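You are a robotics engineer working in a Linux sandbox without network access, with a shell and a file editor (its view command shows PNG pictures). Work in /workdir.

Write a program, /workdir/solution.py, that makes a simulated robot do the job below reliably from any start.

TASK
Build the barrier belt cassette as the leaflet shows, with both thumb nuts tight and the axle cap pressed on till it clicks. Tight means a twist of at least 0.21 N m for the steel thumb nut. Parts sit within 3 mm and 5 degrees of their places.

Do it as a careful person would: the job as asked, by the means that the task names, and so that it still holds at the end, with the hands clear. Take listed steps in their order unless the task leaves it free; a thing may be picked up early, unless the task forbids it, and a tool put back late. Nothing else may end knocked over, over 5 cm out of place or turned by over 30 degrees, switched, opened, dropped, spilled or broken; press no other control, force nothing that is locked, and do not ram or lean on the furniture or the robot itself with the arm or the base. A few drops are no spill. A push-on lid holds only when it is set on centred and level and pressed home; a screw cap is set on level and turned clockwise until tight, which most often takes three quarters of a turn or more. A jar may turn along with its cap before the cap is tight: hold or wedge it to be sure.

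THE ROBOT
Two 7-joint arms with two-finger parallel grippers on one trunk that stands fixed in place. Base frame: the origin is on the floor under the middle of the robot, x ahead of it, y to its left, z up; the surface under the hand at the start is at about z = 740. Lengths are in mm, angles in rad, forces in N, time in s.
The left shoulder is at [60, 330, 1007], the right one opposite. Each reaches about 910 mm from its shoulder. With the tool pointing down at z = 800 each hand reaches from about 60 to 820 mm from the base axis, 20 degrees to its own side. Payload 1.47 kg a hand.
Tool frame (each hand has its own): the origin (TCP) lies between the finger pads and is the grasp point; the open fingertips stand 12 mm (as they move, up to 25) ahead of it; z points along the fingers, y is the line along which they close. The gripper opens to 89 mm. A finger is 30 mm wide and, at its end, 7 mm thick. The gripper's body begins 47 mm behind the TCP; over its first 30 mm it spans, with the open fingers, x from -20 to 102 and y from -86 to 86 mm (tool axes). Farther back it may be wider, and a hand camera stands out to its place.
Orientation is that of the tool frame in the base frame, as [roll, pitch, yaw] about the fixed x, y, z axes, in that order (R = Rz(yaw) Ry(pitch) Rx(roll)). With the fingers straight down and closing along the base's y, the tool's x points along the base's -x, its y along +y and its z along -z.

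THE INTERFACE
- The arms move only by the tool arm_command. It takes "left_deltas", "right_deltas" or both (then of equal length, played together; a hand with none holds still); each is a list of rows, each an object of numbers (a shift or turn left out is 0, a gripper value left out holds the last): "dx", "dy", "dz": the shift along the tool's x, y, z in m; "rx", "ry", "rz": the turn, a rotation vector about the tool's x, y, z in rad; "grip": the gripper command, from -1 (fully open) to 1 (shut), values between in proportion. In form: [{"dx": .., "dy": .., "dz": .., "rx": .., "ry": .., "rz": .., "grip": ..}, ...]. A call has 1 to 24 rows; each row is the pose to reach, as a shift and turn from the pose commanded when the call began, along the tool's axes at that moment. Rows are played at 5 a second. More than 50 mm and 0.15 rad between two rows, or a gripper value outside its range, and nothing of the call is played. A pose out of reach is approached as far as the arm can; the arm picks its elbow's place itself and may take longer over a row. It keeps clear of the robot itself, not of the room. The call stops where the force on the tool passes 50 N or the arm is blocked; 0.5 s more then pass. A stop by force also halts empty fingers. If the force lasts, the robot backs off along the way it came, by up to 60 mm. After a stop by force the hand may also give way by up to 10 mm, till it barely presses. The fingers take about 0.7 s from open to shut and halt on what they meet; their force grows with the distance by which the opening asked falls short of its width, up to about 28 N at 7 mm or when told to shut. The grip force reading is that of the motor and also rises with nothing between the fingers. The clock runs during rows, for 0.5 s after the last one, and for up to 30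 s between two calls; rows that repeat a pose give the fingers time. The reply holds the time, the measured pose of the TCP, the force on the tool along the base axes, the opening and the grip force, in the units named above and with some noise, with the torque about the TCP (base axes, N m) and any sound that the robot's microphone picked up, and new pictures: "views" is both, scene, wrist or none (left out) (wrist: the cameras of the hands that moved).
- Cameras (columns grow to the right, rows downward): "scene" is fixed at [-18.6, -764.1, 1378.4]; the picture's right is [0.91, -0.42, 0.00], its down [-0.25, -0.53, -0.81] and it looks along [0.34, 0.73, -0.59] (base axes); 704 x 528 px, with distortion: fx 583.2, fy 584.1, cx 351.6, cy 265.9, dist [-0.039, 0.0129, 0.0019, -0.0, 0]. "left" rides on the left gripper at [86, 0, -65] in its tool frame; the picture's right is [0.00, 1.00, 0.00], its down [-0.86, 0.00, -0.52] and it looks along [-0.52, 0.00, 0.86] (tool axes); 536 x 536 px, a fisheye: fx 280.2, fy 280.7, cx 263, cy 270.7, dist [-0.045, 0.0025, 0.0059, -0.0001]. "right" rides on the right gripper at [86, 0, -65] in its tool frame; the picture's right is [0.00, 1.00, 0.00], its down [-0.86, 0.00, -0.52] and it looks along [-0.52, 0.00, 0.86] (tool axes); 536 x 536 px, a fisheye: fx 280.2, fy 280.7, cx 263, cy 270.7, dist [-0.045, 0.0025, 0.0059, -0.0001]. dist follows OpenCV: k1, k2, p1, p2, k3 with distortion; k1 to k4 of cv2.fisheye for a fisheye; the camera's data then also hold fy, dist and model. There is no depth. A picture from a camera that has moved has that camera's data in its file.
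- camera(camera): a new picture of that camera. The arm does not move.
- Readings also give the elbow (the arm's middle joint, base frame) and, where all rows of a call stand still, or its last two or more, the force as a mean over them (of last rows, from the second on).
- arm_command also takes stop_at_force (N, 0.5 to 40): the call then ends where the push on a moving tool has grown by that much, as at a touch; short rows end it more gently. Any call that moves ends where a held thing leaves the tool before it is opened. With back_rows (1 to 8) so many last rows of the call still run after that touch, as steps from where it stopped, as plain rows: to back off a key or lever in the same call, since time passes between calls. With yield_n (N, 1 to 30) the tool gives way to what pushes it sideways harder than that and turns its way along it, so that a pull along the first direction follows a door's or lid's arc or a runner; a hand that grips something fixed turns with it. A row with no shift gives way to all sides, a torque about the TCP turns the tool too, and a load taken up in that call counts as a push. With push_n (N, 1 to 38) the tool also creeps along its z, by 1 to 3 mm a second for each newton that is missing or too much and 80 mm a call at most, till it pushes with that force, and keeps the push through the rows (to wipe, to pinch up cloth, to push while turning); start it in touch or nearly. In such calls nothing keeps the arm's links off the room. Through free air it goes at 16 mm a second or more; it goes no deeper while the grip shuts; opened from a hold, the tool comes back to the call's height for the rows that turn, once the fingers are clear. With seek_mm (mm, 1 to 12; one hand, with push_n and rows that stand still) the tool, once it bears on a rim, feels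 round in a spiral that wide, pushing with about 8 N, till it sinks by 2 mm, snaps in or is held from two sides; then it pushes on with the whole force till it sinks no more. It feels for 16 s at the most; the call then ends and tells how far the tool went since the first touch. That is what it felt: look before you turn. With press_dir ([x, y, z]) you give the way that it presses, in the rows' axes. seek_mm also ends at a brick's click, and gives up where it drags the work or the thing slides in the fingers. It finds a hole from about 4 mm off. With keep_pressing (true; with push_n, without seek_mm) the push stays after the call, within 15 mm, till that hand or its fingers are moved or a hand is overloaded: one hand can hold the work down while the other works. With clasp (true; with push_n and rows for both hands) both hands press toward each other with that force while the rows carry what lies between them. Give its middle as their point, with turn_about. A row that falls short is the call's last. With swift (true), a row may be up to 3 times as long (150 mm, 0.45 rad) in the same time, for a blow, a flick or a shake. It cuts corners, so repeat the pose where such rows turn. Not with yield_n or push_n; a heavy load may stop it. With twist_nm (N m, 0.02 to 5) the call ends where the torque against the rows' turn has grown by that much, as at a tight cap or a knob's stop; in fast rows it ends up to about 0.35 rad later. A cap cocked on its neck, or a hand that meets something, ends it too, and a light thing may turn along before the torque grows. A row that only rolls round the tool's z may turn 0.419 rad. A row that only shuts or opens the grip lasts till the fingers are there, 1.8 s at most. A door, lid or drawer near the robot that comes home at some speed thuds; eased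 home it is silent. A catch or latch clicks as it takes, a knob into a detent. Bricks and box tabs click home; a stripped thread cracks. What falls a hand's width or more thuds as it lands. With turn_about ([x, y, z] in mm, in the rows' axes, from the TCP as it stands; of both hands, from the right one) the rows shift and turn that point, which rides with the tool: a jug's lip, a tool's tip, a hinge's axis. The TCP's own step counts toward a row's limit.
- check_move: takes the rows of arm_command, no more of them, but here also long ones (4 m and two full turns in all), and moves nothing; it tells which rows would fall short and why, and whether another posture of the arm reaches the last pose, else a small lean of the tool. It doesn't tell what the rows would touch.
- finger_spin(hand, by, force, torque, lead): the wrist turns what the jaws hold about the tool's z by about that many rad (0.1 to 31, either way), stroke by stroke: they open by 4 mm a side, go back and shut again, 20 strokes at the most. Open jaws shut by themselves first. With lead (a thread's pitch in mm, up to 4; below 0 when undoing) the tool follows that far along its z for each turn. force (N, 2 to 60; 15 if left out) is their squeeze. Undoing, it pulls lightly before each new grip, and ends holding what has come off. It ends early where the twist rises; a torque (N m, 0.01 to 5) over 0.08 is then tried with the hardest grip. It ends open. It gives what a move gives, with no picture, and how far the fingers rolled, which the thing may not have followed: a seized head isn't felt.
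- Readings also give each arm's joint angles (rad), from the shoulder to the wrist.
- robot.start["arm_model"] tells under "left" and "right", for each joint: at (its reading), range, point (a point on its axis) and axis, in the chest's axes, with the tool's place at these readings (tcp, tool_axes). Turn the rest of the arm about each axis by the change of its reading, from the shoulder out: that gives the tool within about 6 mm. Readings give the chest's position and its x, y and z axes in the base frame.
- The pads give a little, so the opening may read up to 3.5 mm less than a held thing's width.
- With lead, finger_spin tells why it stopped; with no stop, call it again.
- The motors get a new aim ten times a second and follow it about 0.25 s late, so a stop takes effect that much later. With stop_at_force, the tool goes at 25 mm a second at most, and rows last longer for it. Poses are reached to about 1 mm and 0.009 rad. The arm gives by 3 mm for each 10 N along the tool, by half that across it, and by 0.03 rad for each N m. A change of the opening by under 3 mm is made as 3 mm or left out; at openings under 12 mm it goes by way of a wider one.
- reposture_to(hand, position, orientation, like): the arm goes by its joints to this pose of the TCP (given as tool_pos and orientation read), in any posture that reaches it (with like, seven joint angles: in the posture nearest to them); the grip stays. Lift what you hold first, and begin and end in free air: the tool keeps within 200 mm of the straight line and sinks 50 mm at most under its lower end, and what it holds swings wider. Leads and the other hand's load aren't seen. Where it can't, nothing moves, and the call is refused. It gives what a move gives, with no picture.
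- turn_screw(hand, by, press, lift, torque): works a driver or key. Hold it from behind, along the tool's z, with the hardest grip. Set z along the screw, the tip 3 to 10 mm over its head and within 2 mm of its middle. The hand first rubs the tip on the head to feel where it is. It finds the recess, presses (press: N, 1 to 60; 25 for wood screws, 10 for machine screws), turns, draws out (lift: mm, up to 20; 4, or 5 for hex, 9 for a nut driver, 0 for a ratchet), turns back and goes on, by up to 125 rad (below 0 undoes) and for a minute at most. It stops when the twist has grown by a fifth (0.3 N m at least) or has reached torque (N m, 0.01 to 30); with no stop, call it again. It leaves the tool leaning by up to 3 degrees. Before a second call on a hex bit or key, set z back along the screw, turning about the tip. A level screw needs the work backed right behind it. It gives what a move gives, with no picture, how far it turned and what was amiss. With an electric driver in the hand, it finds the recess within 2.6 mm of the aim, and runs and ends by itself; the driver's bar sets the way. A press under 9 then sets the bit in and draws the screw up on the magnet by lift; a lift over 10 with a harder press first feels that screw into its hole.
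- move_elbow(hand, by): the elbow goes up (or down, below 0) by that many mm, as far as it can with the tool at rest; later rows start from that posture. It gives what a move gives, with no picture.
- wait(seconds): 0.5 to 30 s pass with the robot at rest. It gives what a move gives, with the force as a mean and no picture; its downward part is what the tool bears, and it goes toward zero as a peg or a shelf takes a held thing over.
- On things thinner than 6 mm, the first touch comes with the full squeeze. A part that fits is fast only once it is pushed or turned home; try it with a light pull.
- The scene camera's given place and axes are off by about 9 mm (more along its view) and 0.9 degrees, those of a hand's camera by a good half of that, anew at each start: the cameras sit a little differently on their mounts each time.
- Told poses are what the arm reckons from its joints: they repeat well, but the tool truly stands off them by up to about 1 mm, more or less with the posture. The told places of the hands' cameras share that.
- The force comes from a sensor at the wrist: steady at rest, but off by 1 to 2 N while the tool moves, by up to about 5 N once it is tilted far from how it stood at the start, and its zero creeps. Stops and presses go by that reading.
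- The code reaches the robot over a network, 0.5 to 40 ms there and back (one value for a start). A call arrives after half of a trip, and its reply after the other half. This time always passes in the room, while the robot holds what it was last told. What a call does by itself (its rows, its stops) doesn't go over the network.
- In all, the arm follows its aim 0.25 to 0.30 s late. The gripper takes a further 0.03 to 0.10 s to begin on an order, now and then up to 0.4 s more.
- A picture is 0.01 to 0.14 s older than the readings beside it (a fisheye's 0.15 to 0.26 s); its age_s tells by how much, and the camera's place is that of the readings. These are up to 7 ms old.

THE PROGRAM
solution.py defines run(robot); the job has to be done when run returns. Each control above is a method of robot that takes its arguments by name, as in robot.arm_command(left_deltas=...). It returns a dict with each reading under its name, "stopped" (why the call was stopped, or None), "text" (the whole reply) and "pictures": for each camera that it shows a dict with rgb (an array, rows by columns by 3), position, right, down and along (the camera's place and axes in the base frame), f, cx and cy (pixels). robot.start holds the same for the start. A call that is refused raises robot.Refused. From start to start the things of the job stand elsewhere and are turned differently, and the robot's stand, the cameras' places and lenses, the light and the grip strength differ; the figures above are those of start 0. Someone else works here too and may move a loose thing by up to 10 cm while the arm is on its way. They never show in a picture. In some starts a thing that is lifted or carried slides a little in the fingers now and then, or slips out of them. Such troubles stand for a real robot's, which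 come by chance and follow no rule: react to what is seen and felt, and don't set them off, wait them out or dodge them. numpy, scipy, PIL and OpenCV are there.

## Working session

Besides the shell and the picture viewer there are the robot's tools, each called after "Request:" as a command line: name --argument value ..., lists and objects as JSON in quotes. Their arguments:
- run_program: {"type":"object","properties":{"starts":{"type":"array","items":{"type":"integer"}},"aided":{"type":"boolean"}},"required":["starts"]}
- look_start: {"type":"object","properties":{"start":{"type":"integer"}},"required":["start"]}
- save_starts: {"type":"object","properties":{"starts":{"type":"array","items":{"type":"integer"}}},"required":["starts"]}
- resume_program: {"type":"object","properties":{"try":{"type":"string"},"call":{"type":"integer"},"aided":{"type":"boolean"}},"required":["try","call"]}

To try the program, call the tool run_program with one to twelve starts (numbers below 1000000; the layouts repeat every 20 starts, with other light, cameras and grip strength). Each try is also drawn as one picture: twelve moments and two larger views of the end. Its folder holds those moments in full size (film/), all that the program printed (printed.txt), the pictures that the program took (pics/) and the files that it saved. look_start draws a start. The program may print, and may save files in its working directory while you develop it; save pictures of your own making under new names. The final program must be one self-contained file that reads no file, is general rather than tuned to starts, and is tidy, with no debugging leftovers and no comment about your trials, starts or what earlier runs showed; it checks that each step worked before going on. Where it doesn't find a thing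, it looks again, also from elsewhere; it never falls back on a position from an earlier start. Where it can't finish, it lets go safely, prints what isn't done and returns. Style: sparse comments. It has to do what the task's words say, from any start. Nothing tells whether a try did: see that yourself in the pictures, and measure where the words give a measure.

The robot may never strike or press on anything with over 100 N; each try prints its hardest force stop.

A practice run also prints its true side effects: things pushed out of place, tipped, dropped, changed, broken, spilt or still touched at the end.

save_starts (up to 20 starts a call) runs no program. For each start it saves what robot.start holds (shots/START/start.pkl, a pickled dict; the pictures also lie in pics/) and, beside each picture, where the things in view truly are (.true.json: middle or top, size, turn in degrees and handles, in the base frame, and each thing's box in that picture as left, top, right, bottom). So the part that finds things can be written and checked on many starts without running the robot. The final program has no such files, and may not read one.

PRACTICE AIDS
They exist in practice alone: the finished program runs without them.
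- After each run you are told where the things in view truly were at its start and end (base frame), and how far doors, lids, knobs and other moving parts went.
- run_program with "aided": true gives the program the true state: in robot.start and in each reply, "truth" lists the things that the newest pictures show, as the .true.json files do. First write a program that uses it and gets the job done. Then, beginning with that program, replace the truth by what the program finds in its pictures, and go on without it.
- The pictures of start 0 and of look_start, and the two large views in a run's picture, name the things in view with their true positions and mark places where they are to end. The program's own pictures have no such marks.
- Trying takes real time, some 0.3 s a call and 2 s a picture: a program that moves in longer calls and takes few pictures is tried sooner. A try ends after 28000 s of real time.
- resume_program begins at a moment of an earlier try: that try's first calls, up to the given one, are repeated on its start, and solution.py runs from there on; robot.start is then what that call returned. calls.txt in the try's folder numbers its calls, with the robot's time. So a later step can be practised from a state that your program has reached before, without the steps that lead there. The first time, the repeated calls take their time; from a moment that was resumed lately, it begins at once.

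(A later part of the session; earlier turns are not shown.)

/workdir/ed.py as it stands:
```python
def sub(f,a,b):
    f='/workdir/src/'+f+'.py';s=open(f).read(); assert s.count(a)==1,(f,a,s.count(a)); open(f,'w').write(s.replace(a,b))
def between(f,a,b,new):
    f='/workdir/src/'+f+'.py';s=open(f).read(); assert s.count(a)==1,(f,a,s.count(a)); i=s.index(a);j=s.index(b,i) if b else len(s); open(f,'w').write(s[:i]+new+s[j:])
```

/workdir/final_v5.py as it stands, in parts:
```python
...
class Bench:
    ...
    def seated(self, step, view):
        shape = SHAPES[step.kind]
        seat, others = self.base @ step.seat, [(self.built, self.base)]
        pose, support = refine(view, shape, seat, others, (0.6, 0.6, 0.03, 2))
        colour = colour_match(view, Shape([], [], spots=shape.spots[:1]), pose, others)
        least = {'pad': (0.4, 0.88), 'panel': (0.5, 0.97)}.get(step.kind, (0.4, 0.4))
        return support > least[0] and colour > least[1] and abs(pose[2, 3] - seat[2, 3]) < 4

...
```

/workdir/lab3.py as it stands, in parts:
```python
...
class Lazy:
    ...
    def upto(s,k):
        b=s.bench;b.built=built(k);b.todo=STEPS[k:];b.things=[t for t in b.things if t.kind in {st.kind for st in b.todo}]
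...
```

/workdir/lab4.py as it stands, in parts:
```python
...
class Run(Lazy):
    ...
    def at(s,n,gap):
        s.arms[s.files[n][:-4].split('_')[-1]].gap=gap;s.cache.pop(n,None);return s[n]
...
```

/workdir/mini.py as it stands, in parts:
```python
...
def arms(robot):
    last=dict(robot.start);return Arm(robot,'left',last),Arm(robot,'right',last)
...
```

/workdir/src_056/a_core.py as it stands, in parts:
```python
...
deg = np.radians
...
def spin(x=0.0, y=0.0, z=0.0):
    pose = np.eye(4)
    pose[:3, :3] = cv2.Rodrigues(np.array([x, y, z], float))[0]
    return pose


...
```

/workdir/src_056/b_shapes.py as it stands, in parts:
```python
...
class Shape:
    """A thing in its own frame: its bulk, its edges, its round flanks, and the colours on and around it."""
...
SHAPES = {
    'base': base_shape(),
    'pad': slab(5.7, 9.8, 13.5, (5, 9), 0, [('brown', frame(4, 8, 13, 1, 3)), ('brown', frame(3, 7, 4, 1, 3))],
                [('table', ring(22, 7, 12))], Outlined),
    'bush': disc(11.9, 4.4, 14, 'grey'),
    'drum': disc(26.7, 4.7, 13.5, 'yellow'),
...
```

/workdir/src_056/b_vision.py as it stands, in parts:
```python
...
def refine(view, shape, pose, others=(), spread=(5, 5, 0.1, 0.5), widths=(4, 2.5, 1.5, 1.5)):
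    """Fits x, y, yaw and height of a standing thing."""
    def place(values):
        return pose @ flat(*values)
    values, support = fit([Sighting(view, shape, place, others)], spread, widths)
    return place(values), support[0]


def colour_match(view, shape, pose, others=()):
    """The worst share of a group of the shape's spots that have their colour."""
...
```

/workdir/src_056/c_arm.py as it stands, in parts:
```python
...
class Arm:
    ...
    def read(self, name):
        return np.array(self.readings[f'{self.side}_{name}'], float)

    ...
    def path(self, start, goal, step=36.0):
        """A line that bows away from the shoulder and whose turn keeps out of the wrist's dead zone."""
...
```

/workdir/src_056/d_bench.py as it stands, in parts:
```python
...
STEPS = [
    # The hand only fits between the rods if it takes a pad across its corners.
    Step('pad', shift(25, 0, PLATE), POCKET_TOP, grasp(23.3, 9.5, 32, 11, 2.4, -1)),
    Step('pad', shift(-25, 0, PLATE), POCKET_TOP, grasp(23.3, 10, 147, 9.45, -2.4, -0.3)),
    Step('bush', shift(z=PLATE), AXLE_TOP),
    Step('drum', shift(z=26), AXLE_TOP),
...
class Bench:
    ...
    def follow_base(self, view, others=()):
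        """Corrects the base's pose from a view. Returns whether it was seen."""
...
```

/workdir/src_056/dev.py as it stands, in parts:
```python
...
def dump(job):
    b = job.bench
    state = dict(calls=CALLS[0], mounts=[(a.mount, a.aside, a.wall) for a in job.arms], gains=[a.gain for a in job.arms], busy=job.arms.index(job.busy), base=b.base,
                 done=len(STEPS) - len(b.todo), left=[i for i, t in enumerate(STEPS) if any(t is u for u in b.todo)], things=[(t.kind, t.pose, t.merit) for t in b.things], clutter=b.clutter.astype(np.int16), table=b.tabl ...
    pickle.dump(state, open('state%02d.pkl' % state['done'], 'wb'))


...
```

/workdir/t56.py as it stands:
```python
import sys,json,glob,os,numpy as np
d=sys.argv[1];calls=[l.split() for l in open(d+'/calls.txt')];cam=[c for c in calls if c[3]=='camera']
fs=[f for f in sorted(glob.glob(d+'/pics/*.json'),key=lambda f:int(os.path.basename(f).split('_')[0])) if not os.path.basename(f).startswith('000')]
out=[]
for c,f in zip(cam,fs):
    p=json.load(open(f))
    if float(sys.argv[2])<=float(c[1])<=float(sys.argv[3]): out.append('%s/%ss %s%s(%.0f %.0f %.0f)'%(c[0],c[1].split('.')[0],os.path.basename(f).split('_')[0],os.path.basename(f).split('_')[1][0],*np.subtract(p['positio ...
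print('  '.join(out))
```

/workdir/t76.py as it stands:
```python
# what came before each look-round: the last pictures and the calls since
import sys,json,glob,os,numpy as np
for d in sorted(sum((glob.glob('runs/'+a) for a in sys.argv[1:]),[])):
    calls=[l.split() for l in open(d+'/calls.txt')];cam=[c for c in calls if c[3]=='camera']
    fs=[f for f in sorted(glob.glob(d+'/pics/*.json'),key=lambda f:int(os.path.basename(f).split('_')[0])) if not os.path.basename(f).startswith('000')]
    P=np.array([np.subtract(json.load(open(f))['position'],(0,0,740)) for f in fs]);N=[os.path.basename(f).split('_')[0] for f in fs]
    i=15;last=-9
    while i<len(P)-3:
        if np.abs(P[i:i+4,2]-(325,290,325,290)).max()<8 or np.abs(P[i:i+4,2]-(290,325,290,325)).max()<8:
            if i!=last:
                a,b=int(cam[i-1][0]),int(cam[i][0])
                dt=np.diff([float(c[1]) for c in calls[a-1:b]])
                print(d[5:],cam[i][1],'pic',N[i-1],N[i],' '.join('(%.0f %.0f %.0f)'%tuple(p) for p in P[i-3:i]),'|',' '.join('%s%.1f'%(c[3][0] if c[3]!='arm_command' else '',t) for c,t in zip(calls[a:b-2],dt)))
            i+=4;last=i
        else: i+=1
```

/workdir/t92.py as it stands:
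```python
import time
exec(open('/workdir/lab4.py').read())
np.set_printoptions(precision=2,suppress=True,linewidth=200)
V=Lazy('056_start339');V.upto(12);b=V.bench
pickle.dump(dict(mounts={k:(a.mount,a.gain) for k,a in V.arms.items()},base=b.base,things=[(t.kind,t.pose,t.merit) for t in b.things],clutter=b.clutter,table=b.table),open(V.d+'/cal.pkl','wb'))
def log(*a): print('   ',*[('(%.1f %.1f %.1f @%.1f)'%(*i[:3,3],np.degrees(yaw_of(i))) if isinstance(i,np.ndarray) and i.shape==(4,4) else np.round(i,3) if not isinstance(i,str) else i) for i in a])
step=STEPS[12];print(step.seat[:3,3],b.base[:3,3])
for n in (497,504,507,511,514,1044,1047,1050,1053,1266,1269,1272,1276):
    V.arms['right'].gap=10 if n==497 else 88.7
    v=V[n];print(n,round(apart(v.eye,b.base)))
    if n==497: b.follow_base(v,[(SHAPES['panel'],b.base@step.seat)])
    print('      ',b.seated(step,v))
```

```bash
cd /workdir && cat > t93.py <<'EOF'
# every panel check picture of final runs: support without and with lean, for all three slots
import sys,time
exec(open('/workdir/lab4.py').read())
np.set_printoptions(precision=2,suppress=True,linewidth=200)
def check(b,step,v):
    shape=SHAPES['panel'];seat=b.base@step.seat;others=[(b.built,b.base)];out=[]
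    for lean in (0,-2,2):
        pose,sup=refine(v,shape,seat@spin(x=deg(lean)),others,(0.6,0.6,0.03,2))
        out.append((round(sup,2),round(colour_match(v,Shape([],[],spots=shape.spots[:1]),pose,others),2),round((pose-seat)[2,3],1)))
    return out
for run in sys.argv[1:]:
    if not os.path.exists(f'runs/{run}/cal.pkl'):
        V=Lazy(run);b=V.bench
        pickle.dump(dict(mounts={k:(a.mount,a.gain) for k,a in V.arms.items()},base=b.base,things=[(t.kind,t.pose,t.merit) for t in b.things],clutter=b.clutter,table=b.table),open(V.d+'/cal.pkl','wb'))
    R=Run(run);b=R.bench;k=12
    for n in R.nums[15:]:
        p=R.pos[n]
        if k<15 and abs(p[2]-324.5)<4.5 and np.hypot(*(p[:2]-b.base[:2,3]))<32:
            R.upto(k);v=R.at(n,10);step=STEPS[k]
            if not b.follow_base(v,[(SHAPES['panel'],b.base@step.seat)]): continue
            o=check(b,step,v);best=max(o)
            if best[1]>0.6 or best[0]>0.4: print(run,n,k,[tuple(map(float,x)) for x in o],flush=True)
            else: print(run,n,k,'empty',tuple(map(float,best)),flush=True)
            if best[0]>0.5 and best[1]>0.97: k+=1
EOF
(timeout 200 python3 t93.py 056_start339 056_start336 056_start337 056_start338 056_start340 > v/a.txt 2>&1 &) ; timeout 200 python3 t93.py 052_start332 056_start341 056_start342 056_start343 056_start344 056_start345 > v/b.txt 2>&1; sleep 3; cat v/a.txt v/b.txt | grep -v empty; grep -h empty v/a.txt v/b.txt | awk '{print $5,$6}' | sort | tail -4; ls runs/0[3-5]*/printed.txt | xargs grep -l panel | xargs grep -H "the panel" | cut -c1-120
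```

```text
056_start339 497 12 [(0.35, 1.0, 0.1), (0.77, 1.0, 1.8), (0.23, 1.0, -0.9)]
056_start339 685 13 [(0.32, 0.25, -2.4), (0.12, 0.05999999865889549, -0.5), (0.68, 0.8799999952316284, -2.6)]
056_start339 1003 13 [(0.27, 0.36000001430511475, -2.5), (0.08, 0.09000000357627869, -0.0), (0.66, 0.8899999856948853, -2.0)]
056_start339 1011 13 [(0.31, 0.3100000023841858, -1.5), (0.1, 0.07000000029802322, -0.0), (0.52, 0.8500000238418579, -1.7)]
056_start339 1019 13 [(0.26, 0.2800000011920929, -1.7), (0.1, 0.07000000029802322, -0.0), (0.7, 0.8899999856948853, -1.9)]
056_start339 1067 13 [(0.24, 0.3100000023841858, -2.9), (0.1, 0.07999999821186066, 0.0), (0.74, 0.8799999952316284, -2.9)]
056_start339 1095 13 [(0.18, 0.30000001192092896, -2.1), (0.12, 0.09000000357627869, 0.0), (0.71, 0.8899999856948853, -2.5)]
056_start339 1122 13 [(0.25, 0.28999999165534973, -1.4), (0.27, 0.10999999940395355, -0.9), (0.63, 0.8899999856948853, -2.8)]
056_start339 1169 13 [(0.27, 0.3499999940395355, -2.9), (0.1, 0.09000000357627869, 0.0), (0.58, 0.4300000071525574, 2.4)]
056_start339 1176 13 [(0.18, 0.3100000023841858, -2.3), (0.29, 0.07999999821186066, -0.2), (0.45, 0.4099999964237213, 0.8)]
056_start339 1183 13 [(0.16, 0.28999999165534973, -1.8), (0.1, 0.09000000357627869, 0.0), (0.45, 0.4300000071525574, 1.7)]
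056_start339 1244 13 [(0.16, 0.20000000298023224, -0.3), (0.12, 0.09000000357627869, 0.0), (0.71, 0.8700000047683716, -3.7)]
056_start339 1251 13 [(0.2, 0.3100000023841858, -2.7), (0.1, 0.07999999821186066, 0.0), (0.66, 0.8799999952316284, -3.2)]
056_start339 1258 13 [(0.16, 0.28999999165534973, -2.5), (0.12, 0.09000000357627869, 0.0), (0.6, 0.4099999964237213, 2.4)]
056_start339 1329 13 [(0.77, 1.0, 1.1), (0.92, 1.0, -2.3), (0.54, 1.0, -2.1)]
056_start339 1614 14 [(0.79, 1.0, 1.1), (0.46, 1.0, -2.5), (0.86, 1.0, -2.3)]
056_start336 459 12 [(0.79, 1.0, 1.5), (0.86, 1.0, -1.9), (0.5, 1.0, -0.0)]
056_start336 472 13 [(0.44, 0.20999999344348907, 1.0), (0.14, 0.029999999329447746, -0.0), (0.63, 0.4699999988079071, 1.6)]
056_start336 486 13 [(0.81, 1.0, 1.5), (0.88, 1.0, -2.0), (0.54, 1.0, -1.2)]
056_start336 513 14 [(0.85, 1.0, 1.4), (0.48, 1.0, -1.7), (0.86, 1.0, -1.8)]
056_start337 451 12 [(0.92, 1.0, 1.6), (1.0, 1.0, -1.8), (0.56, 1.0, -1.2)]
056_start337 509 13 [(0.82, 1.0, 1.4), (0.92, 1.0, -1.9), (0.54, 1.0, -1.5)]
056_start337 523 14 [(0.26, 0.07999999821186066, -0.3), (0.5, 0.25, 2.2), (0.12, 0.019999999552965164, -0.0)]
056_start337 536 14 [(0.79, 1.0, 1.6), (0.46, 1.0, 0.2), (1.0, 1.0, -1.6)]
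056_start338 524 12 [(0.82, 1.0, 1.2), (0.98, 1.0, -1.8), (0.54, 1.0, -1.6)]
056_start338 555 13 [(0.82, 1.0, 1.2), (1.0, 1.0, -2.2), (0.5, 1.0, -2.3)]
056_start338 582 14 [(0.79, 1.0, 1.3), (0.34, 1.0, -1.0), (0.94, 1.0, -2.0)]
056_start340 449 12 [(0.79, 1.0, 1.4), (0.98, 1.0, -1.6), (0.56, 1.0, -1.4)]
056_start340 480 13 [(0.84, 1.0, 1.2), (0.98, 1.0, -1.9), (0.48, 1.0, -2.0)]
056_start340 494 14 [(0.26, 0.3700000047683716, -1.0), (0.63, 0.7400000095367432, -0.1), (0.12, 0.18000000715255737, 0.0)]
056_start340 507 14 [(0.79, 1.0, 0.8), (0.5, 1.0, 0.4), (0.98, 1.0, -2.1)]
052_start332 929 12 [(0.29, 0.0, 0.8), (0.06, 0.0, -0.0), (0.44, 0.10999999940395355, 1.7)]
052_start332 942 12 [(0.89, 1.0, 1.2), (0.98, 1.0, -1.5), (0.5, 0.9900000095367432, 2.7)]
052_start332 1090 13 [(0.89, 1.0, 0.6), (0.96, 1.0, -2.0), (0.48, 1.0, -1.7)]
052_start332 1116 14 [(0.84, 1.0, 0.6), (0.52, 1.0, -2.2), (1.0, 1.0, -2.3)]
056_start341 480 12 [(0.85, 1.0, 0.6), (0.96, 1.0, -1.4), (0.48, 1.0, 0.1)]
056_start341 507 13 [(0.84, 1.0, 0.4), (1.0, 1.0, -2.5), (0.56, 1.0, 3.0)]
056_start341 540 14 [(0.82, 1.0, -0.0), (0.54, 1.0, -2.7), (1.0, 1.0, -2.9)]
056_start342 557 12 [(0.85, 1.0, 1.9), (0.88, 1.0, -1.8), (0.48, 1.0, -2.6)]
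056_start342 572 13 [(0.31, 0.30000001192092896, -2.6), (0.18, 0.029999999329447746, 0.4), (0.46, 0.4099999964237213, -0.5)]
056_start342 585 13 [(0.95, 1.0, 1.2), (0.98, 1.0, -1.4), (0.48, 1.0, -1.0)]
056_start342 612 14 [(0.94, 1.0, 1.4), (0.6, 1.0, -1.8), (0.9, 1.0, -2.0)]
056_start343 464 12 [(0.32, 0.15000000596046448, -1.5), (0.1, 0.0, 0.0), (0.42, 0.20000000298023224, -2.6)]
056_start343 478 12 [(0.95, 1.0, 1.2), (0.96, 1.0, -1.3), (0.61, 1.0, 0.2)]
056_start343 505 13 [(0.89, 1.0, 1.5), (0.98, 1.0, -1.9), (0.54, 1.0, -1.9)]
056_start343 533 14 [(0.77, 1.0, 1.7), (0.44, 1.0, -2.2), (0.88, 1.0, -2.1)]
056_start344 523 12 [(0.18, 0.36000001430511475, -0.3), (0.08, 0.25, 0.0), (0.28, 0.6800000071525574, -1.5)]
056_start344 537 12 [(0.69, 1.0, 0.3), (0.88, 1.0, -1.6), (0.55, 1.0, 0.4)]
056_start344 550 13 [(0.32, 0.009999999776482582, 2.6), (0.14, 0.0, -0.0), (0.48, 0.07999999821186066, 2.2)]
056_start344 564 13 [(0.85, 1.0, 0.3), (0.96, 1.0, -2.4), (0.65, 1.0, 1.8)]
056_start344 590 14 [(0.82, 1.0, 0.4), (0.56, 1.0, -2.0), (0.98, 1.0, -2.7)]
056_start345 515 12 [(0.87, 1.0, 1.3), (1.0, 1.0, -1.6), (0.54, 1.0, -1.4)]
056_start345 542 13 [(0.92, 1.0, 1.0), (0.98, 1.0, -2.2), (0.58, 1.0, -2.2)]
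056_start345 575 14 [(0.77, 1.0, 1.3), (0.66, 0.9900000095367432, 1.9), (0.86, 1.0, -2.4)]
(0.37, 0.3199999928474426,
(0.39, 0.23000000417232513,
(0.4, 0.3400000035762787,
(0.4, 0.3700000047683716,
```

```bash
cd /workdir && cat > p.py <<'EOF'
from ed import *
sub('d_bench', '''        shape = SHAPES[step.kind]
        seat, others = self.base @ step.seat, [(self.built, self.base)]
        pose, support = refine(view, shape, seat, others, (0.6, 0.6, 0.03, 2))
''', '''        shape, spread = SHAPES[step.kind], (0.6, 0.6, 0.03, 2)
        seat, others = self.base @ step.seat, [(self.built, self.base)]
        pose, support = refine(view, shape, seat, others, spread)
        for lean in deg((-2, 2)) if step.kind == 'panel' else ():
            # A panel has play in its slot.
            support = max(support, refine(view, shape, seat @ spin(x=lean), others, spread)[1] - 0.15)
''')
EOF
python3 p.py; python3 t92.py | paste - - - | cut -c1-150 | head -20; cat > t94.py <<'EOF'
exec(open('/workdir/lab4.py').read())
R=Run('056_start339');b=R.bench;R.upto(13);b.follow_base(R.at(1003,4))
print('empty slots passing:',[(n,k) for n in R.nums if 497<=n<1280 and np.hypot(*(R.pos[n][:2]-b.base[:2,3]))<200 for k in (13,14) if b.seated(STEPS[k],R.at(n,88))])
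EOF
timeout 100 python3 t94.py; python3 final.py final_v6.py && diff final_v5.py final_v6.py
```

```text
[-52.3   0.   12. ] [452.25 -48.49   0.  ]	497 17	      base (452.9 -49.3 -0.7 @88.4) 0.75 (452.6 -49.0 -0.7 @88.4)
      seated (0.1 1.5 -0.1 @-0.1) 0.624 1.0	       True	504 99
      seated (0.7 1.3 0.8 @-0.3) 0.535 0.994	       True	507 67
      seated (0.2 0.7 0.6 @2.0) 0.607 1.0	       True	511 135
      seated (0.2 1.2 0.9 @1.9) 0.626 0.814	       False	514 168
      seated (-0.7 -0.2 -0.6 @0.4) 0.47 1.0	       False	1044 229
      seated (-0.5 0.9 -2.8 @-3.3) 0.747 1.0	       True	1047 212
      seated (0.0 0.3 -0.2 @0.1) 0.668 1.0	       True	1050 359
      seated (-0.2 0.1 -0.0 @0.9) 0.72 0.985	       True	1053 408
      seated (0.3 0.0 -1.8 @-0.9) 0.483 1.0	       False	1266 97
      seated (-0.1 1.3 2.0 @-0.3) 0.786 0.99	       True	1269 63
      seated (-0.7 0.5 2.5 @0.4) 0.786 1.0	       True	1272 139
      seated (0.2 0.7 0.1 @1.9) 0.365 1.0	       False	1276 174
      seated (-0.4 0.5 -1.0 @-0.2) 0.74 1.0	       True	
empty slots passing: []
2116 lines; over 120: 0 max 120 False
1051c1051
<         shape = SHAPES[step.kind]
---
>         shape, spread = SHAPES[step.kind], (0.6, 0.6, 0.03, 2)
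1053c1053,1056
<         pose, support = refine(view, shape, seat, others, (0.6, 0.6, 0.03, 2))
---
>         pose, support = refine(view, shape, seat, others, spread)
>         for lean in deg((-2, 2)) if step.kind == 'panel' else ():
>             # A panel has play in its slot.
>             support = max(support, refine(view, shape, seat @ spin(x=lean), others, spread)[1] - 0.15)
```

```bash
cd /workdir && cp final_v6.py solution.py && rm -rf src_057 && cp -r src src_057
```

```text
(no output)
```

Request:
run_program --starts '[346,347,348,349,350,351]'

```text
start 346: the program ran to its end; ended at 1394 s after 612 calls; force stops 0; side effects: none; picture: runs/057_start346/film.png
truly, at the start (base frame, mm): cassette base middle [302.0, -49.0, 809.0], turned 173.0 degrees; nylon bush middle [518.0, 26.0, 747.0], turned 48.0 degrees; nylon bush middle [607.0, -410.0, 747.0], turned 102.0 degrees; spring drum middle [357.0, -288.0, 747.0], turned -10.0 degrees; red belt spool middle [541.0, -149.0, 765.0], turned 8.0 degrees; brake pad middle [414.0, -86.0, 747.0], turned -106.0 degrees; brake pad middle [422.0, -177.0, 747.0], turned -157.0 degrees; corner pillar middle [261.0, 240.0, 799.0], turned -101.0 degrees; corner pillar middle [250.0, 186.0, 799.0], turned -101.0 degrees; corner pillar middle [320.0, 228.0, 799.0], turned -101.0 degrees; corner pillar middle [309.0, 174.0, 799.0], turned -101.0 degrees; belt roller middle [240.0, 132.0, 796.0], turned -101.0 degrees; belt roller middle [299.0, 120.0, 796.0], turned -101.0 degrees; wall panel middle [455.0, -300.0, 798.0], turned 0.0 degrees; wall panel middle [455.0, -350.0, 798.0], turned 0.0 degrees; wall panel middle [455.0, -400.0, 798.0], turned 0.0 degrees
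truly, at the end (base frame, mm): cassette base middle [302.0, -49.0, 809.0], turned 173.0 degrees; corner pillar middle [344.0, -104.0, 799.0], turned 102.0 degrees; corner pillar middle [356.0, -7.0, 799.0], turned -108.0 degrees; corner pillar middle [247.0, -91.0, 799.0], turned 86.0 degrees; wall panel middle [249.0, -42.0, 798.0], turned 83.0 degrees; wall panel middle [354.0, -55.0, 798.0], turned 83.0 degrees; wall panel middle [295.0, -101.0, 798.0], turned -7.0 degrees; cassette lid middle [303.0, -49.0, 855.0], turned 173.0 degrees; steel thumb nut middle [344.0, -104.0, 859.0], turned 7.0 degrees; steel thumb nut middle [260.0, 6.0, 859.0], turned -93.0 degrees; axle cap middle [302.0, -49.0, 874.0], turned -48.0 degrees; panel stand middle [455.0, -350.0, 753.0], turned -90.0 degrees

start 347: the program ran to its end; ended at 1290 s after 571 calls; force stops 0; side effects: none; picture: runs/057_start347/film.png
truly, at the start (base frame, mm): cassette base middle [400.0, 108.0, 809.0], turned 88.0 degrees; nylon bush middle [455.0, -61.0, 747.0], turned 130.0 degrees; nylon bush middle [560.0, 45.0, 747.0], turned -22.0 degrees; spring drum middle [300.0, -126.0, 747.0], turned -105.0 degrees; red belt spool middle [573.0, 137.0, 765.0], turned -130.0 degrees; brake pad middle [521.0, -119.0, 747.0], turned -32.0 degrees; brake pad middle [544.0, -40.0, 747.0], turned 64.0 degrees; corner pillar middle [318.0, 335.0, 799.0], turned -98.0 degrees; corner pillar middle [310.0, 281.0, 799.0], turned -98.0 degrees; corner pillar middle [377.0, 327.0, 799.0], turned -98.0 degrees; corner pillar middle [370.0, 273.0, 799.0], turned -98.0 degrees; belt roller middle [303.0, 227.0, 796.0], turned -98.0 degrees; belt roller middle [362.0, 218.0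, 796.0], turned -98.0 degrees; wall panel middle [490.0, -247.0, 798.0], turned 11.0 degrees; wall panel middle [500.0, -296.0, 798.0], turned 11.0 degrees; wall panel middle [509.0, -345.0, 798.0], turned 11.0 degrees
truly, at the end (base frame, mm): cassette base middle [400.0, 108.0, 809.0], turned 88.0 degrees; red belt spool middle [401.0, 108.0, 805.0], turned -146.0 degrees; corner pillar middle [450.0, 155.0, 799.0], turned -160.0 degrees; corner pillar middle [353.0, 158.0, 799.0], turned -53.0 degrees; corner pillar middle [448.0, 58.0, 799.0], turned 111.0 degrees; corner pillar middle [351.0, 60.0, 799.0], turned 66.0 degrees; belt roller middle [451.0, 96.0, 796.0], turned 126.0 degrees; belt roller middle [452.0, 117.0, 796.0], turned -70.0 degrees; wall panel middle [348.0, 109.0, 798.0], turned 88.0 degrees; wall panel middle [399.0, 55.0, 798.0], turned -2.0 degrees; wall panel middle [402.0, 161.0, 798.0], turned -2.0 degrees; cassette lid middle [401.0, 108.0, 855.0], turned 88.0 degrees; steel thumb nut middle [451.0, 155.0, 859.0], turned -30.0 degrees; steel thumb nut middle [350.0, 60.0, 859.0], turned 71.0 degrees; axle cap middle [400.0, 108.0, 874.0], turned 143.0 degrees; panel stand middle [500.0, -297.0, 753.0], turned -82.0 degrees

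start 348: the program ran to its end; ended at 1377 s after 616 calls; force stops 0; side effects: none; picture: runs/057_start348/film.png
truly, at the start (base frame, mm): cassette base middle [498.0, 49.0, 809.0], turned 82.0 degrees; nylon bush middle [364.0, -367.0, 747.0], turned 142.0 degrees; nylon bush middle [619.0, -65.0, 747.0], turned -178.0 degrees; spring drum middle [622.0, 62.0, 747.0], turned -67.0 degrees; red belt spool middle [570.0, -159.0, 765.0], turned 111.0 degrees; brake pad middle [343.0, -15.0, 747.0], turned 159.0 degrees; brake pad middle [405.0, -221.0, 747.0], turned -72.0 degrees; corner pillar middle [406.0, 313.0, 799.0], turned -82.0 degrees; corner pillar middle [413.0, 259.0, 799.0], turned -82.0 degrees; corner pillar middle [465.0, 322.0, 799.0], turned -82.0 degrees; corner pillar middle [473.0, 267.0, 799.0], turned -82.0 degrees; belt roller middle [421.0, 204.0, 796.0], turned -82.0 degrees; belt roller middle [481.0, 213.0, 796.0], turned -82.0 degrees; wall panel middle [556.0, -285.0, 798.0], turned 15.0 degrees; wall panel middle [569.0, -333.0, 798.0], turned 15.0 degrees; wall panel middle [581.0, -381.0, 798.0], turned 15.0 degrees
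truly, at the end (base frame, mm): cassette base middle [498.0, 49.0, 809.0], turned 81.0 degrees; corner pillar middle [442.0, 8.0, 799.0], turned 74.0 degrees; corner pillar middle [539.0, -7.0, 799.0], turned 119.0 degrees; corner pillar middle [457.0, 105.0, 799.0], turned -16.0 degrees; belt roller middle [547.0, 30.0, 796.0], turned 134.0 degrees; wall panel middle [490.0, -3.0, 798.0], turned -9.0 degrees; wall panel middle [445.0, 57.0, 798.0], turned 81.0 degrees; cassette lid middle [498.0, 49.0, 855.0], turned -9.0 degrees; steel thumb nut middle [442.0, 8.0, 859.0], turned 99.0 degrees; steel thumb nut middle [554.0, 90.0, 859.0], turned 36.0 degrees; axle cap middle [498.0, 49.0, 874.0], turned -61.0 degrees

start 349: the program ran to its end; ended at 1855 s after 847 calls; force stops 0; side effects: none; picture: runs/057_start349/film.png
truly, at the start (base frame, mm): cassette base middle [522.0, -113.0, 809.0], turned 88.0 degrees; nylon bush middle [303.0, -447.0, 747.0], turned 52.0 degrees; nylon bush middle [462.0, -580.0, 747.0], turned -142.0 degrees; spring drum middle [297.0, -244.0, 747.0], turned 129.0 degrees; red belt spool middle [408.0, -297.0, 765.0], turned 144.0 degrees; brake pad middle [270.0, 35.0, 747.0], turned -97.0 degrees; brake pad middle [320.0, -44.0, 747.0], turned -124.0 degrees; corner pillar middle [352.0, 233.0, 799.0], turned -94.0 degrees; corner pillar middle [348.0, 178.0, 799.0], turned -94.0 degrees; corner pillar middle [411.0, 229.0, 799.0], turned -94.0 degrees; corner pillar middle [408.0, 174.0, 799.0], turned -94.0 degrees; belt roller middle [344.0, 123.0, 796.0], turned -94.0 degrees; belt roller middle [404.0, 119.0, 796.0], turned -94.0 degrees; wall panel middle [561.0, -253.0, 798.0], turned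 3.0 degrees; wall panel middle [563.0, -303.0, 798.0], turned 3.0 degrees; wall panel middle [566.0, -353.0, 798.0], turned 3.0 degrees
truly, at the end (base frame, mm): cassette base middle [523.0, -112.0, 809.0], turned 89.0 degrees; nylon bush middle [340.0, -102.0, 751.0], turned -124.0 degrees; corner pillar middle [473.0, -161.0, 799.0], turned 84.0 degrees; corner pillar middle [475.0, -63.0, 799.0], turned -6.0 degrees; corner pillar middle [571.0, -162.0, 799.0], turned 99.0 degrees; belt roller middle [574.0, -124.0, 796.0], turned 55.0 degrees; wall panel middle [522.0, -165.0, 798.0], turned -1.0 degrees; wall panel middle [470.0, -111.0, 798.0], turned -91.0 degrees; cassette lid middle [524.0, -112.0, 855.0], turned -1.0 degrees; steel thumb nut middle [573.0, -65.0, 859.0], turned 16.0 degrees; steel thumb nut middle [473.0, -160.0, 859.0], turned -86.0 degrees; axle cap middle [523.0, -112.0, 874.0], turned -46.0 degrees

start 350: the program ran to its end; ended at 1399 s after 613 calls; force stops 0; side effects: none; picture: runs/057_start350/film.png
truly, at the start (base frame, mm): cassette base middle [388.0, 0.0, 809.0], turned -89.0 degrees; nylon bush middle [528.0, 57.0, 747.0], turned -3.0 degrees; nylon bush middle [503.0, 3.0, 747.0], turned -75.0 degrees; spring drum middle [251.0, 42.0, 747.0], turned 102.0 degrees; red belt spool middle [523.0, -148.0, 765.0], turned -79.0 degrees; brake pad middle [491.0, -67.0, 747.0], turned -74.0 degrees; brake pad middle [236.0, -286.0, 747.0], turned 31.0 degrees; corner pillar middle [249.0, 249.0, 799.0], turned -76.0 degrees; corner pillar middle [262.0, 196.0, 799.0], turned -76.0 degrees; corner pillar middle [307.0, 264.0, 799.0], turned -76.0 degrees; corner pillar middle [320.0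, 211.0, 799.0], turned -76.0 degrees; belt roller middle [276.0, 143.0, 796.0], turned -76.0 degrees; belt roller middle [334.0, 157.0, 796.0], turned -76.0 degrees; wall panel middle [355.0, -310.0, 798.0], turned 23.0 degrees; wall panel middle [374.0, -356.0, 798.0], turned 23.0 degrees; wall panel middle [393.0, -402.0, 798.0], turned 23.0 degrees
truly, at the end (base frame, mm): cassette base middle [388.0, 0.0, 809.0], turned -90.0 degrees; corner pillar middle [339.0, -50.0, 799.0], turned 75.0 degrees; corner pillar middle [437.0, -49.0, 799.0], turned -151.0 degrees; corner pillar middle [339.0, 48.0, 799.0], turned 14.0 degrees; belt roller middle [338.0, -12.0, 796.0], turned 150.0 degrees; belt roller middle [337.0, 10.0, 796.0], turned -16.0 degrees; wall panel middle [389.0, -53.0, 798.0], turned 0.0 degrees; wall panel middle [441.0, 1.0, 798.0], turned 90.0 degrees; cassette lid middle [388.0, 0.0, 855.0], turned -89.0 degrees; steel thumb nut middle [339.0, -50.0, 859.0], turned 20.0 degrees; steel thumb nut middle [437.0, 49.0, 859.0], turned 91.0 degrees; axle cap middle [388.0, 0.0, 874.0], turned 150.0 degrees; panel stand middle [374.0, -356.0, 753.0], turned -68.0 degrees

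start 351: the program ran to its end; ended at 1349 s after 578 calls; force stops 0; side effects: none; picture: runs/057_start351/film.png
truly, at the start (base frame, mm): cassette base middle [469.0, -107.0, 809.0], turned -150.0 degrees; nylon bush middle [455.0, -322.0, 747.0], turned -128.0 degrees; nylon bush middle [354.0, -221.0, 747.0], turned 97.0 degrees; spring drum middle [505.0, -467.0, 747.0], turned 155.0 degrees; red belt spool middle [650.0, -121.0, 765.0], turned -10.0 degrees; brake pad middle [661.0, -188.0, 747.0], turned -111.0 degrees; brake pad middle [332.0, -180.0, 747.0], turned 52.0 degrees; corner pillar middle [349.0, 186.0, 799.0], turned -73.0 degrees; corner pillar middle [365.0, 134.0, 799.0], turned -73.0 degrees; corner pillar middle [406.0, 203.0, 799.0], turned -73.0 degrees; corner pillar middle [422.0, 151.0, 799.0], turned -73.0 degrees; belt roller middle [380.0, 81.0, 796.0], turned -73.0 degrees; belt roller middle [438.0, 98.0, 796.0], turned -73.0 degrees; wall panel middle [583.0, -267.0, 798.0], turned -9.0 degrees; wall panel middle [575.0, -316.0, 798.0], turned -9.0 degrees; wall panel middle [567.0, -366.0, 798.0], turned -9.0 degrees
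truly, at the end (base frame, mm): cassette base middle [469.0, -107.0, 809.0], turned -149.0 degrees; corner pillar middle [536.0, -125.0, 799.0], turned -73.0 degrees; corner pillar middle [452.0, -174.0, 799.0], turned 123.0 degrees; corner pillar middle [402.0, -90.0, 799.0], turned 48.0 degrees; wall panel middle [496.0, -153.0, 798.0], turned 31.0 degrees; wall panel middle [424.0, -134.0, 798.0], turned -59.0 degrees; cassette lid middle [469.0, -107.0, 855.0], turned -149.0 degrees; steel thumb nut middle [402.0, -90.0, 859.0], turned 44.0 degrees; steel thumb nut middle [536.0, -124.0, 859.0], turned -62.0 degrees; axle cap middle [469.0, -107.0, 874.0], turned 12.0 degrees
```

```bash
cd /workdir; for d in runs/057_start*; do echo "$d: [$(cat $d/printed.txt)]"; done
```

```text
runs/057_start346: []
runs/057_start347: []
runs/057_start348: []
runs/057_start349: []
runs/057_start350: []
runs/057_start351: []
```

```bash
cd /workdir; cmp solution.py final_v6.py && echo v6; python3 t76.py '057*' | cut -c1-200; python3 t56.py runs/057_start349 60 1000 | fold -w 220; B='{"346":[302,-49],"347":[400,108],"348":[498,49],"349":[523,-112],"350":[388,0],"351":[469,-107]}'; python3 t69.py '057*' "$B"
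```

```text
v6
057_start346 1088.4 pic 565 588 (312 251 119) (307 -53 255) (318 -56 247) | 3.2 r1.5 1.2 1.7 9.5 2.1 1.2 5.3 2.5 3.2 9.4 3.0 1.1 5.3 2.2 1.3 1.4 r2.6 1.0
057_start348 112.6 pic 074 085 (499 69 264) (386 -71 287) (387 -70 130) | 1.1 5.3 1.4 1.3 1.4 r2.8 1.0
057_start349 172.0 pic 112 127 (554 -150 134) (553 -148 135) (522 -104 280) | 2.6 6.8 3.0 1.1 5.3 2.0 1.4 1.3 r5.2 1.0
057_start349 316.6 pic 212 225 (558 -77 261) (388 -623 274) (388 -623 118) | 2.4 1.4 1.5 5.6 1.3 3.8 1.3 1.4 r5.3 0.9
057_start349 467.1 pic 301 308 (595 -158 247) (446 44 275) (447 44 203) | 3.0 1.4 1.5 5.4 2.4
057_start349 587.8 pic 341 364 (580 63 325) (656 -64 289) (543 -161 324) | r12.4 r3.2 1.6 1.5 9.4 2.0 1.1 5.4 2.5 3.2 9.3 3.1 1.3 5.4 2.1 1.4 1.3 r1.0 1.0
057_start349 749.0 pic 431 443 (411 111 289) (423 -73 274) (422 -74 192) | 3.0 1.4 1.4 1.1 3.4 1.3 1.6 r5.0 1.0
057_start350 1309.9 pic 607 616 (399 12 277) (536 64 274) (535 64 120) | 1.1 5.3 1.2 1.4 1.4 r2.7 0.9
42/63s 051l(502 -118 298)  45/67s 055l(524 -132 265)  48/70s 058l(542 -113 299)  51/74s 062l(527 -92 264)  57/90s 070r(322 24 290)  60/98s 074r(325 24 133)  66/109s 082r(522 -103 280)  74/121s 091r(554 -150 134)  78/124s
 096r(554 -148 134)  82/127s 100r(554 -150 134)  86/130s 105r(553 -148 135)  92/141s 112r(522 -104 280)  104/172s 127r(270 -4 290)  107/175s 130r(396 74 325)  110/179s 134r(495 -36 290)  113/183s 137r(403 -152 325)  117/
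188s 141r(406 -103 290)  120/196s 145r(406 -103 133)  126/204s 151r(522 -104 279)  134/217s 160r(554 -149 133)  142/228s 169r(553 -150 263)  147/234s 175r(310 92 288)  150/241s 178r(310 92 130)  156/251s 185r(519 -117 27
8)  164/264s 194r(559 -77 132)  172/276s 203r(558 -77 261)  177/283s 208r(388 -623 274)  180/290s 212r(388 -623 118)  192/316s 225r(282 -29 290)  195/320s 228r(412 40 325)  198/324s 232r(504 -76 290)  201/327s 235r(405 -
187 325)  218/384s 255l(245 -82 323)  221/387s 258l(355 -182 289)  224/391s 261l(472 -93 324)  227/395s 264l(405 38 289)  233/404s 271r(340 -318 275)  236/412s 274r(341 -318 114)  242/423s 280r(533 -105 254)  253/442s 29
2r(595 -158 247)  258/448s 298r(446 44 275)  261/452s 301r(447 44 203)  268/467s 308r(532 -110 318)  276/478s 317r(459 -42 290)  279/482s 320r(602 -6 324)  282/486s 323r(663 -141 288)  285/489s 326r(541 -224 324)  290/50
7s 332r(442 10 290)  293/511s 335r(580 63 325)  296/515s 338r(656 -64 289)  299/518s 341r(543 -161 324)  320/587s 364l(333 -25 324)  323/591s 368l(462 -98 289)  326/595s 371l(556 16 324)  329/599s 374l(461 129 289)  335/
617s 380l(246 -37 324)  338/621s 383l(362 -130 289)  341/625s 387l(473 -32 324)  344/629s 390l(397 94 289)  365/702s 413l(267 -27 324)  368/705s 416l(389 -114 289)  371/709s 419l(495 -12 324)  374/713s 422l(411 111 289) 
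 380/724s 428r(423 -73 274)  383/729s 431r(422 -74 192)  394/749s 443r(267 30 290)  397/752s 446r(387 116 325)  400/756s 449r(494 14 289)  403/760s 452r(411 -108 325)  407/764s 456r(422 -74 275)  410/769s 459r(423 -75 19
2)  417/782s 467r(532 -109 319)  428/804s 478r(598 -20 248)  433/811s 483r(387 48 274)  436/815s 487r(386 48 204)  443/830s 494r(531 -106 320)  454/852s 505r(575 -39 248)  459/860s 511r(385 -381 275)  462/866s 514r(385 -
380 151)  468/877s 520r(531 -106 286)  479/898s 531r(605 -137 247)  484/904s 536r(243 -507 275)  487/912s 540r(242 -507 118)  494/926s 547r(531 -118 256)  505/944s 558r(520 -198 248)  511/955s 564l(350 169 274)  514/959s
 568l(350 168 208)  520/972s 574l(526 -116 318)  531/992s 585l(533 -125 247)
```

View /workdir/v/inner.png

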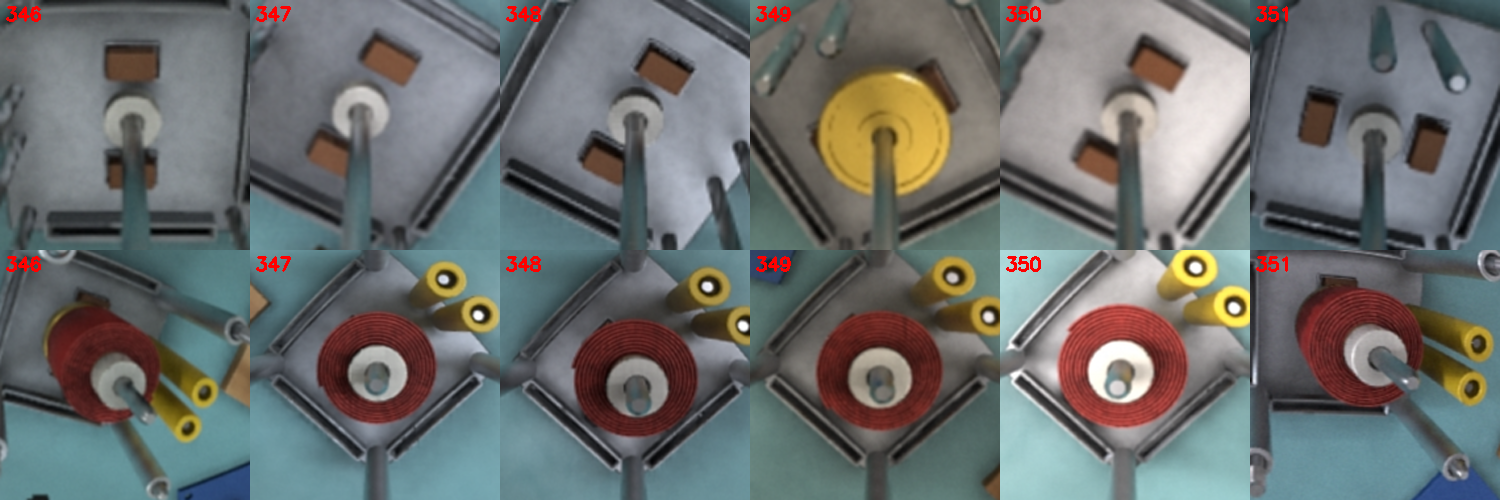

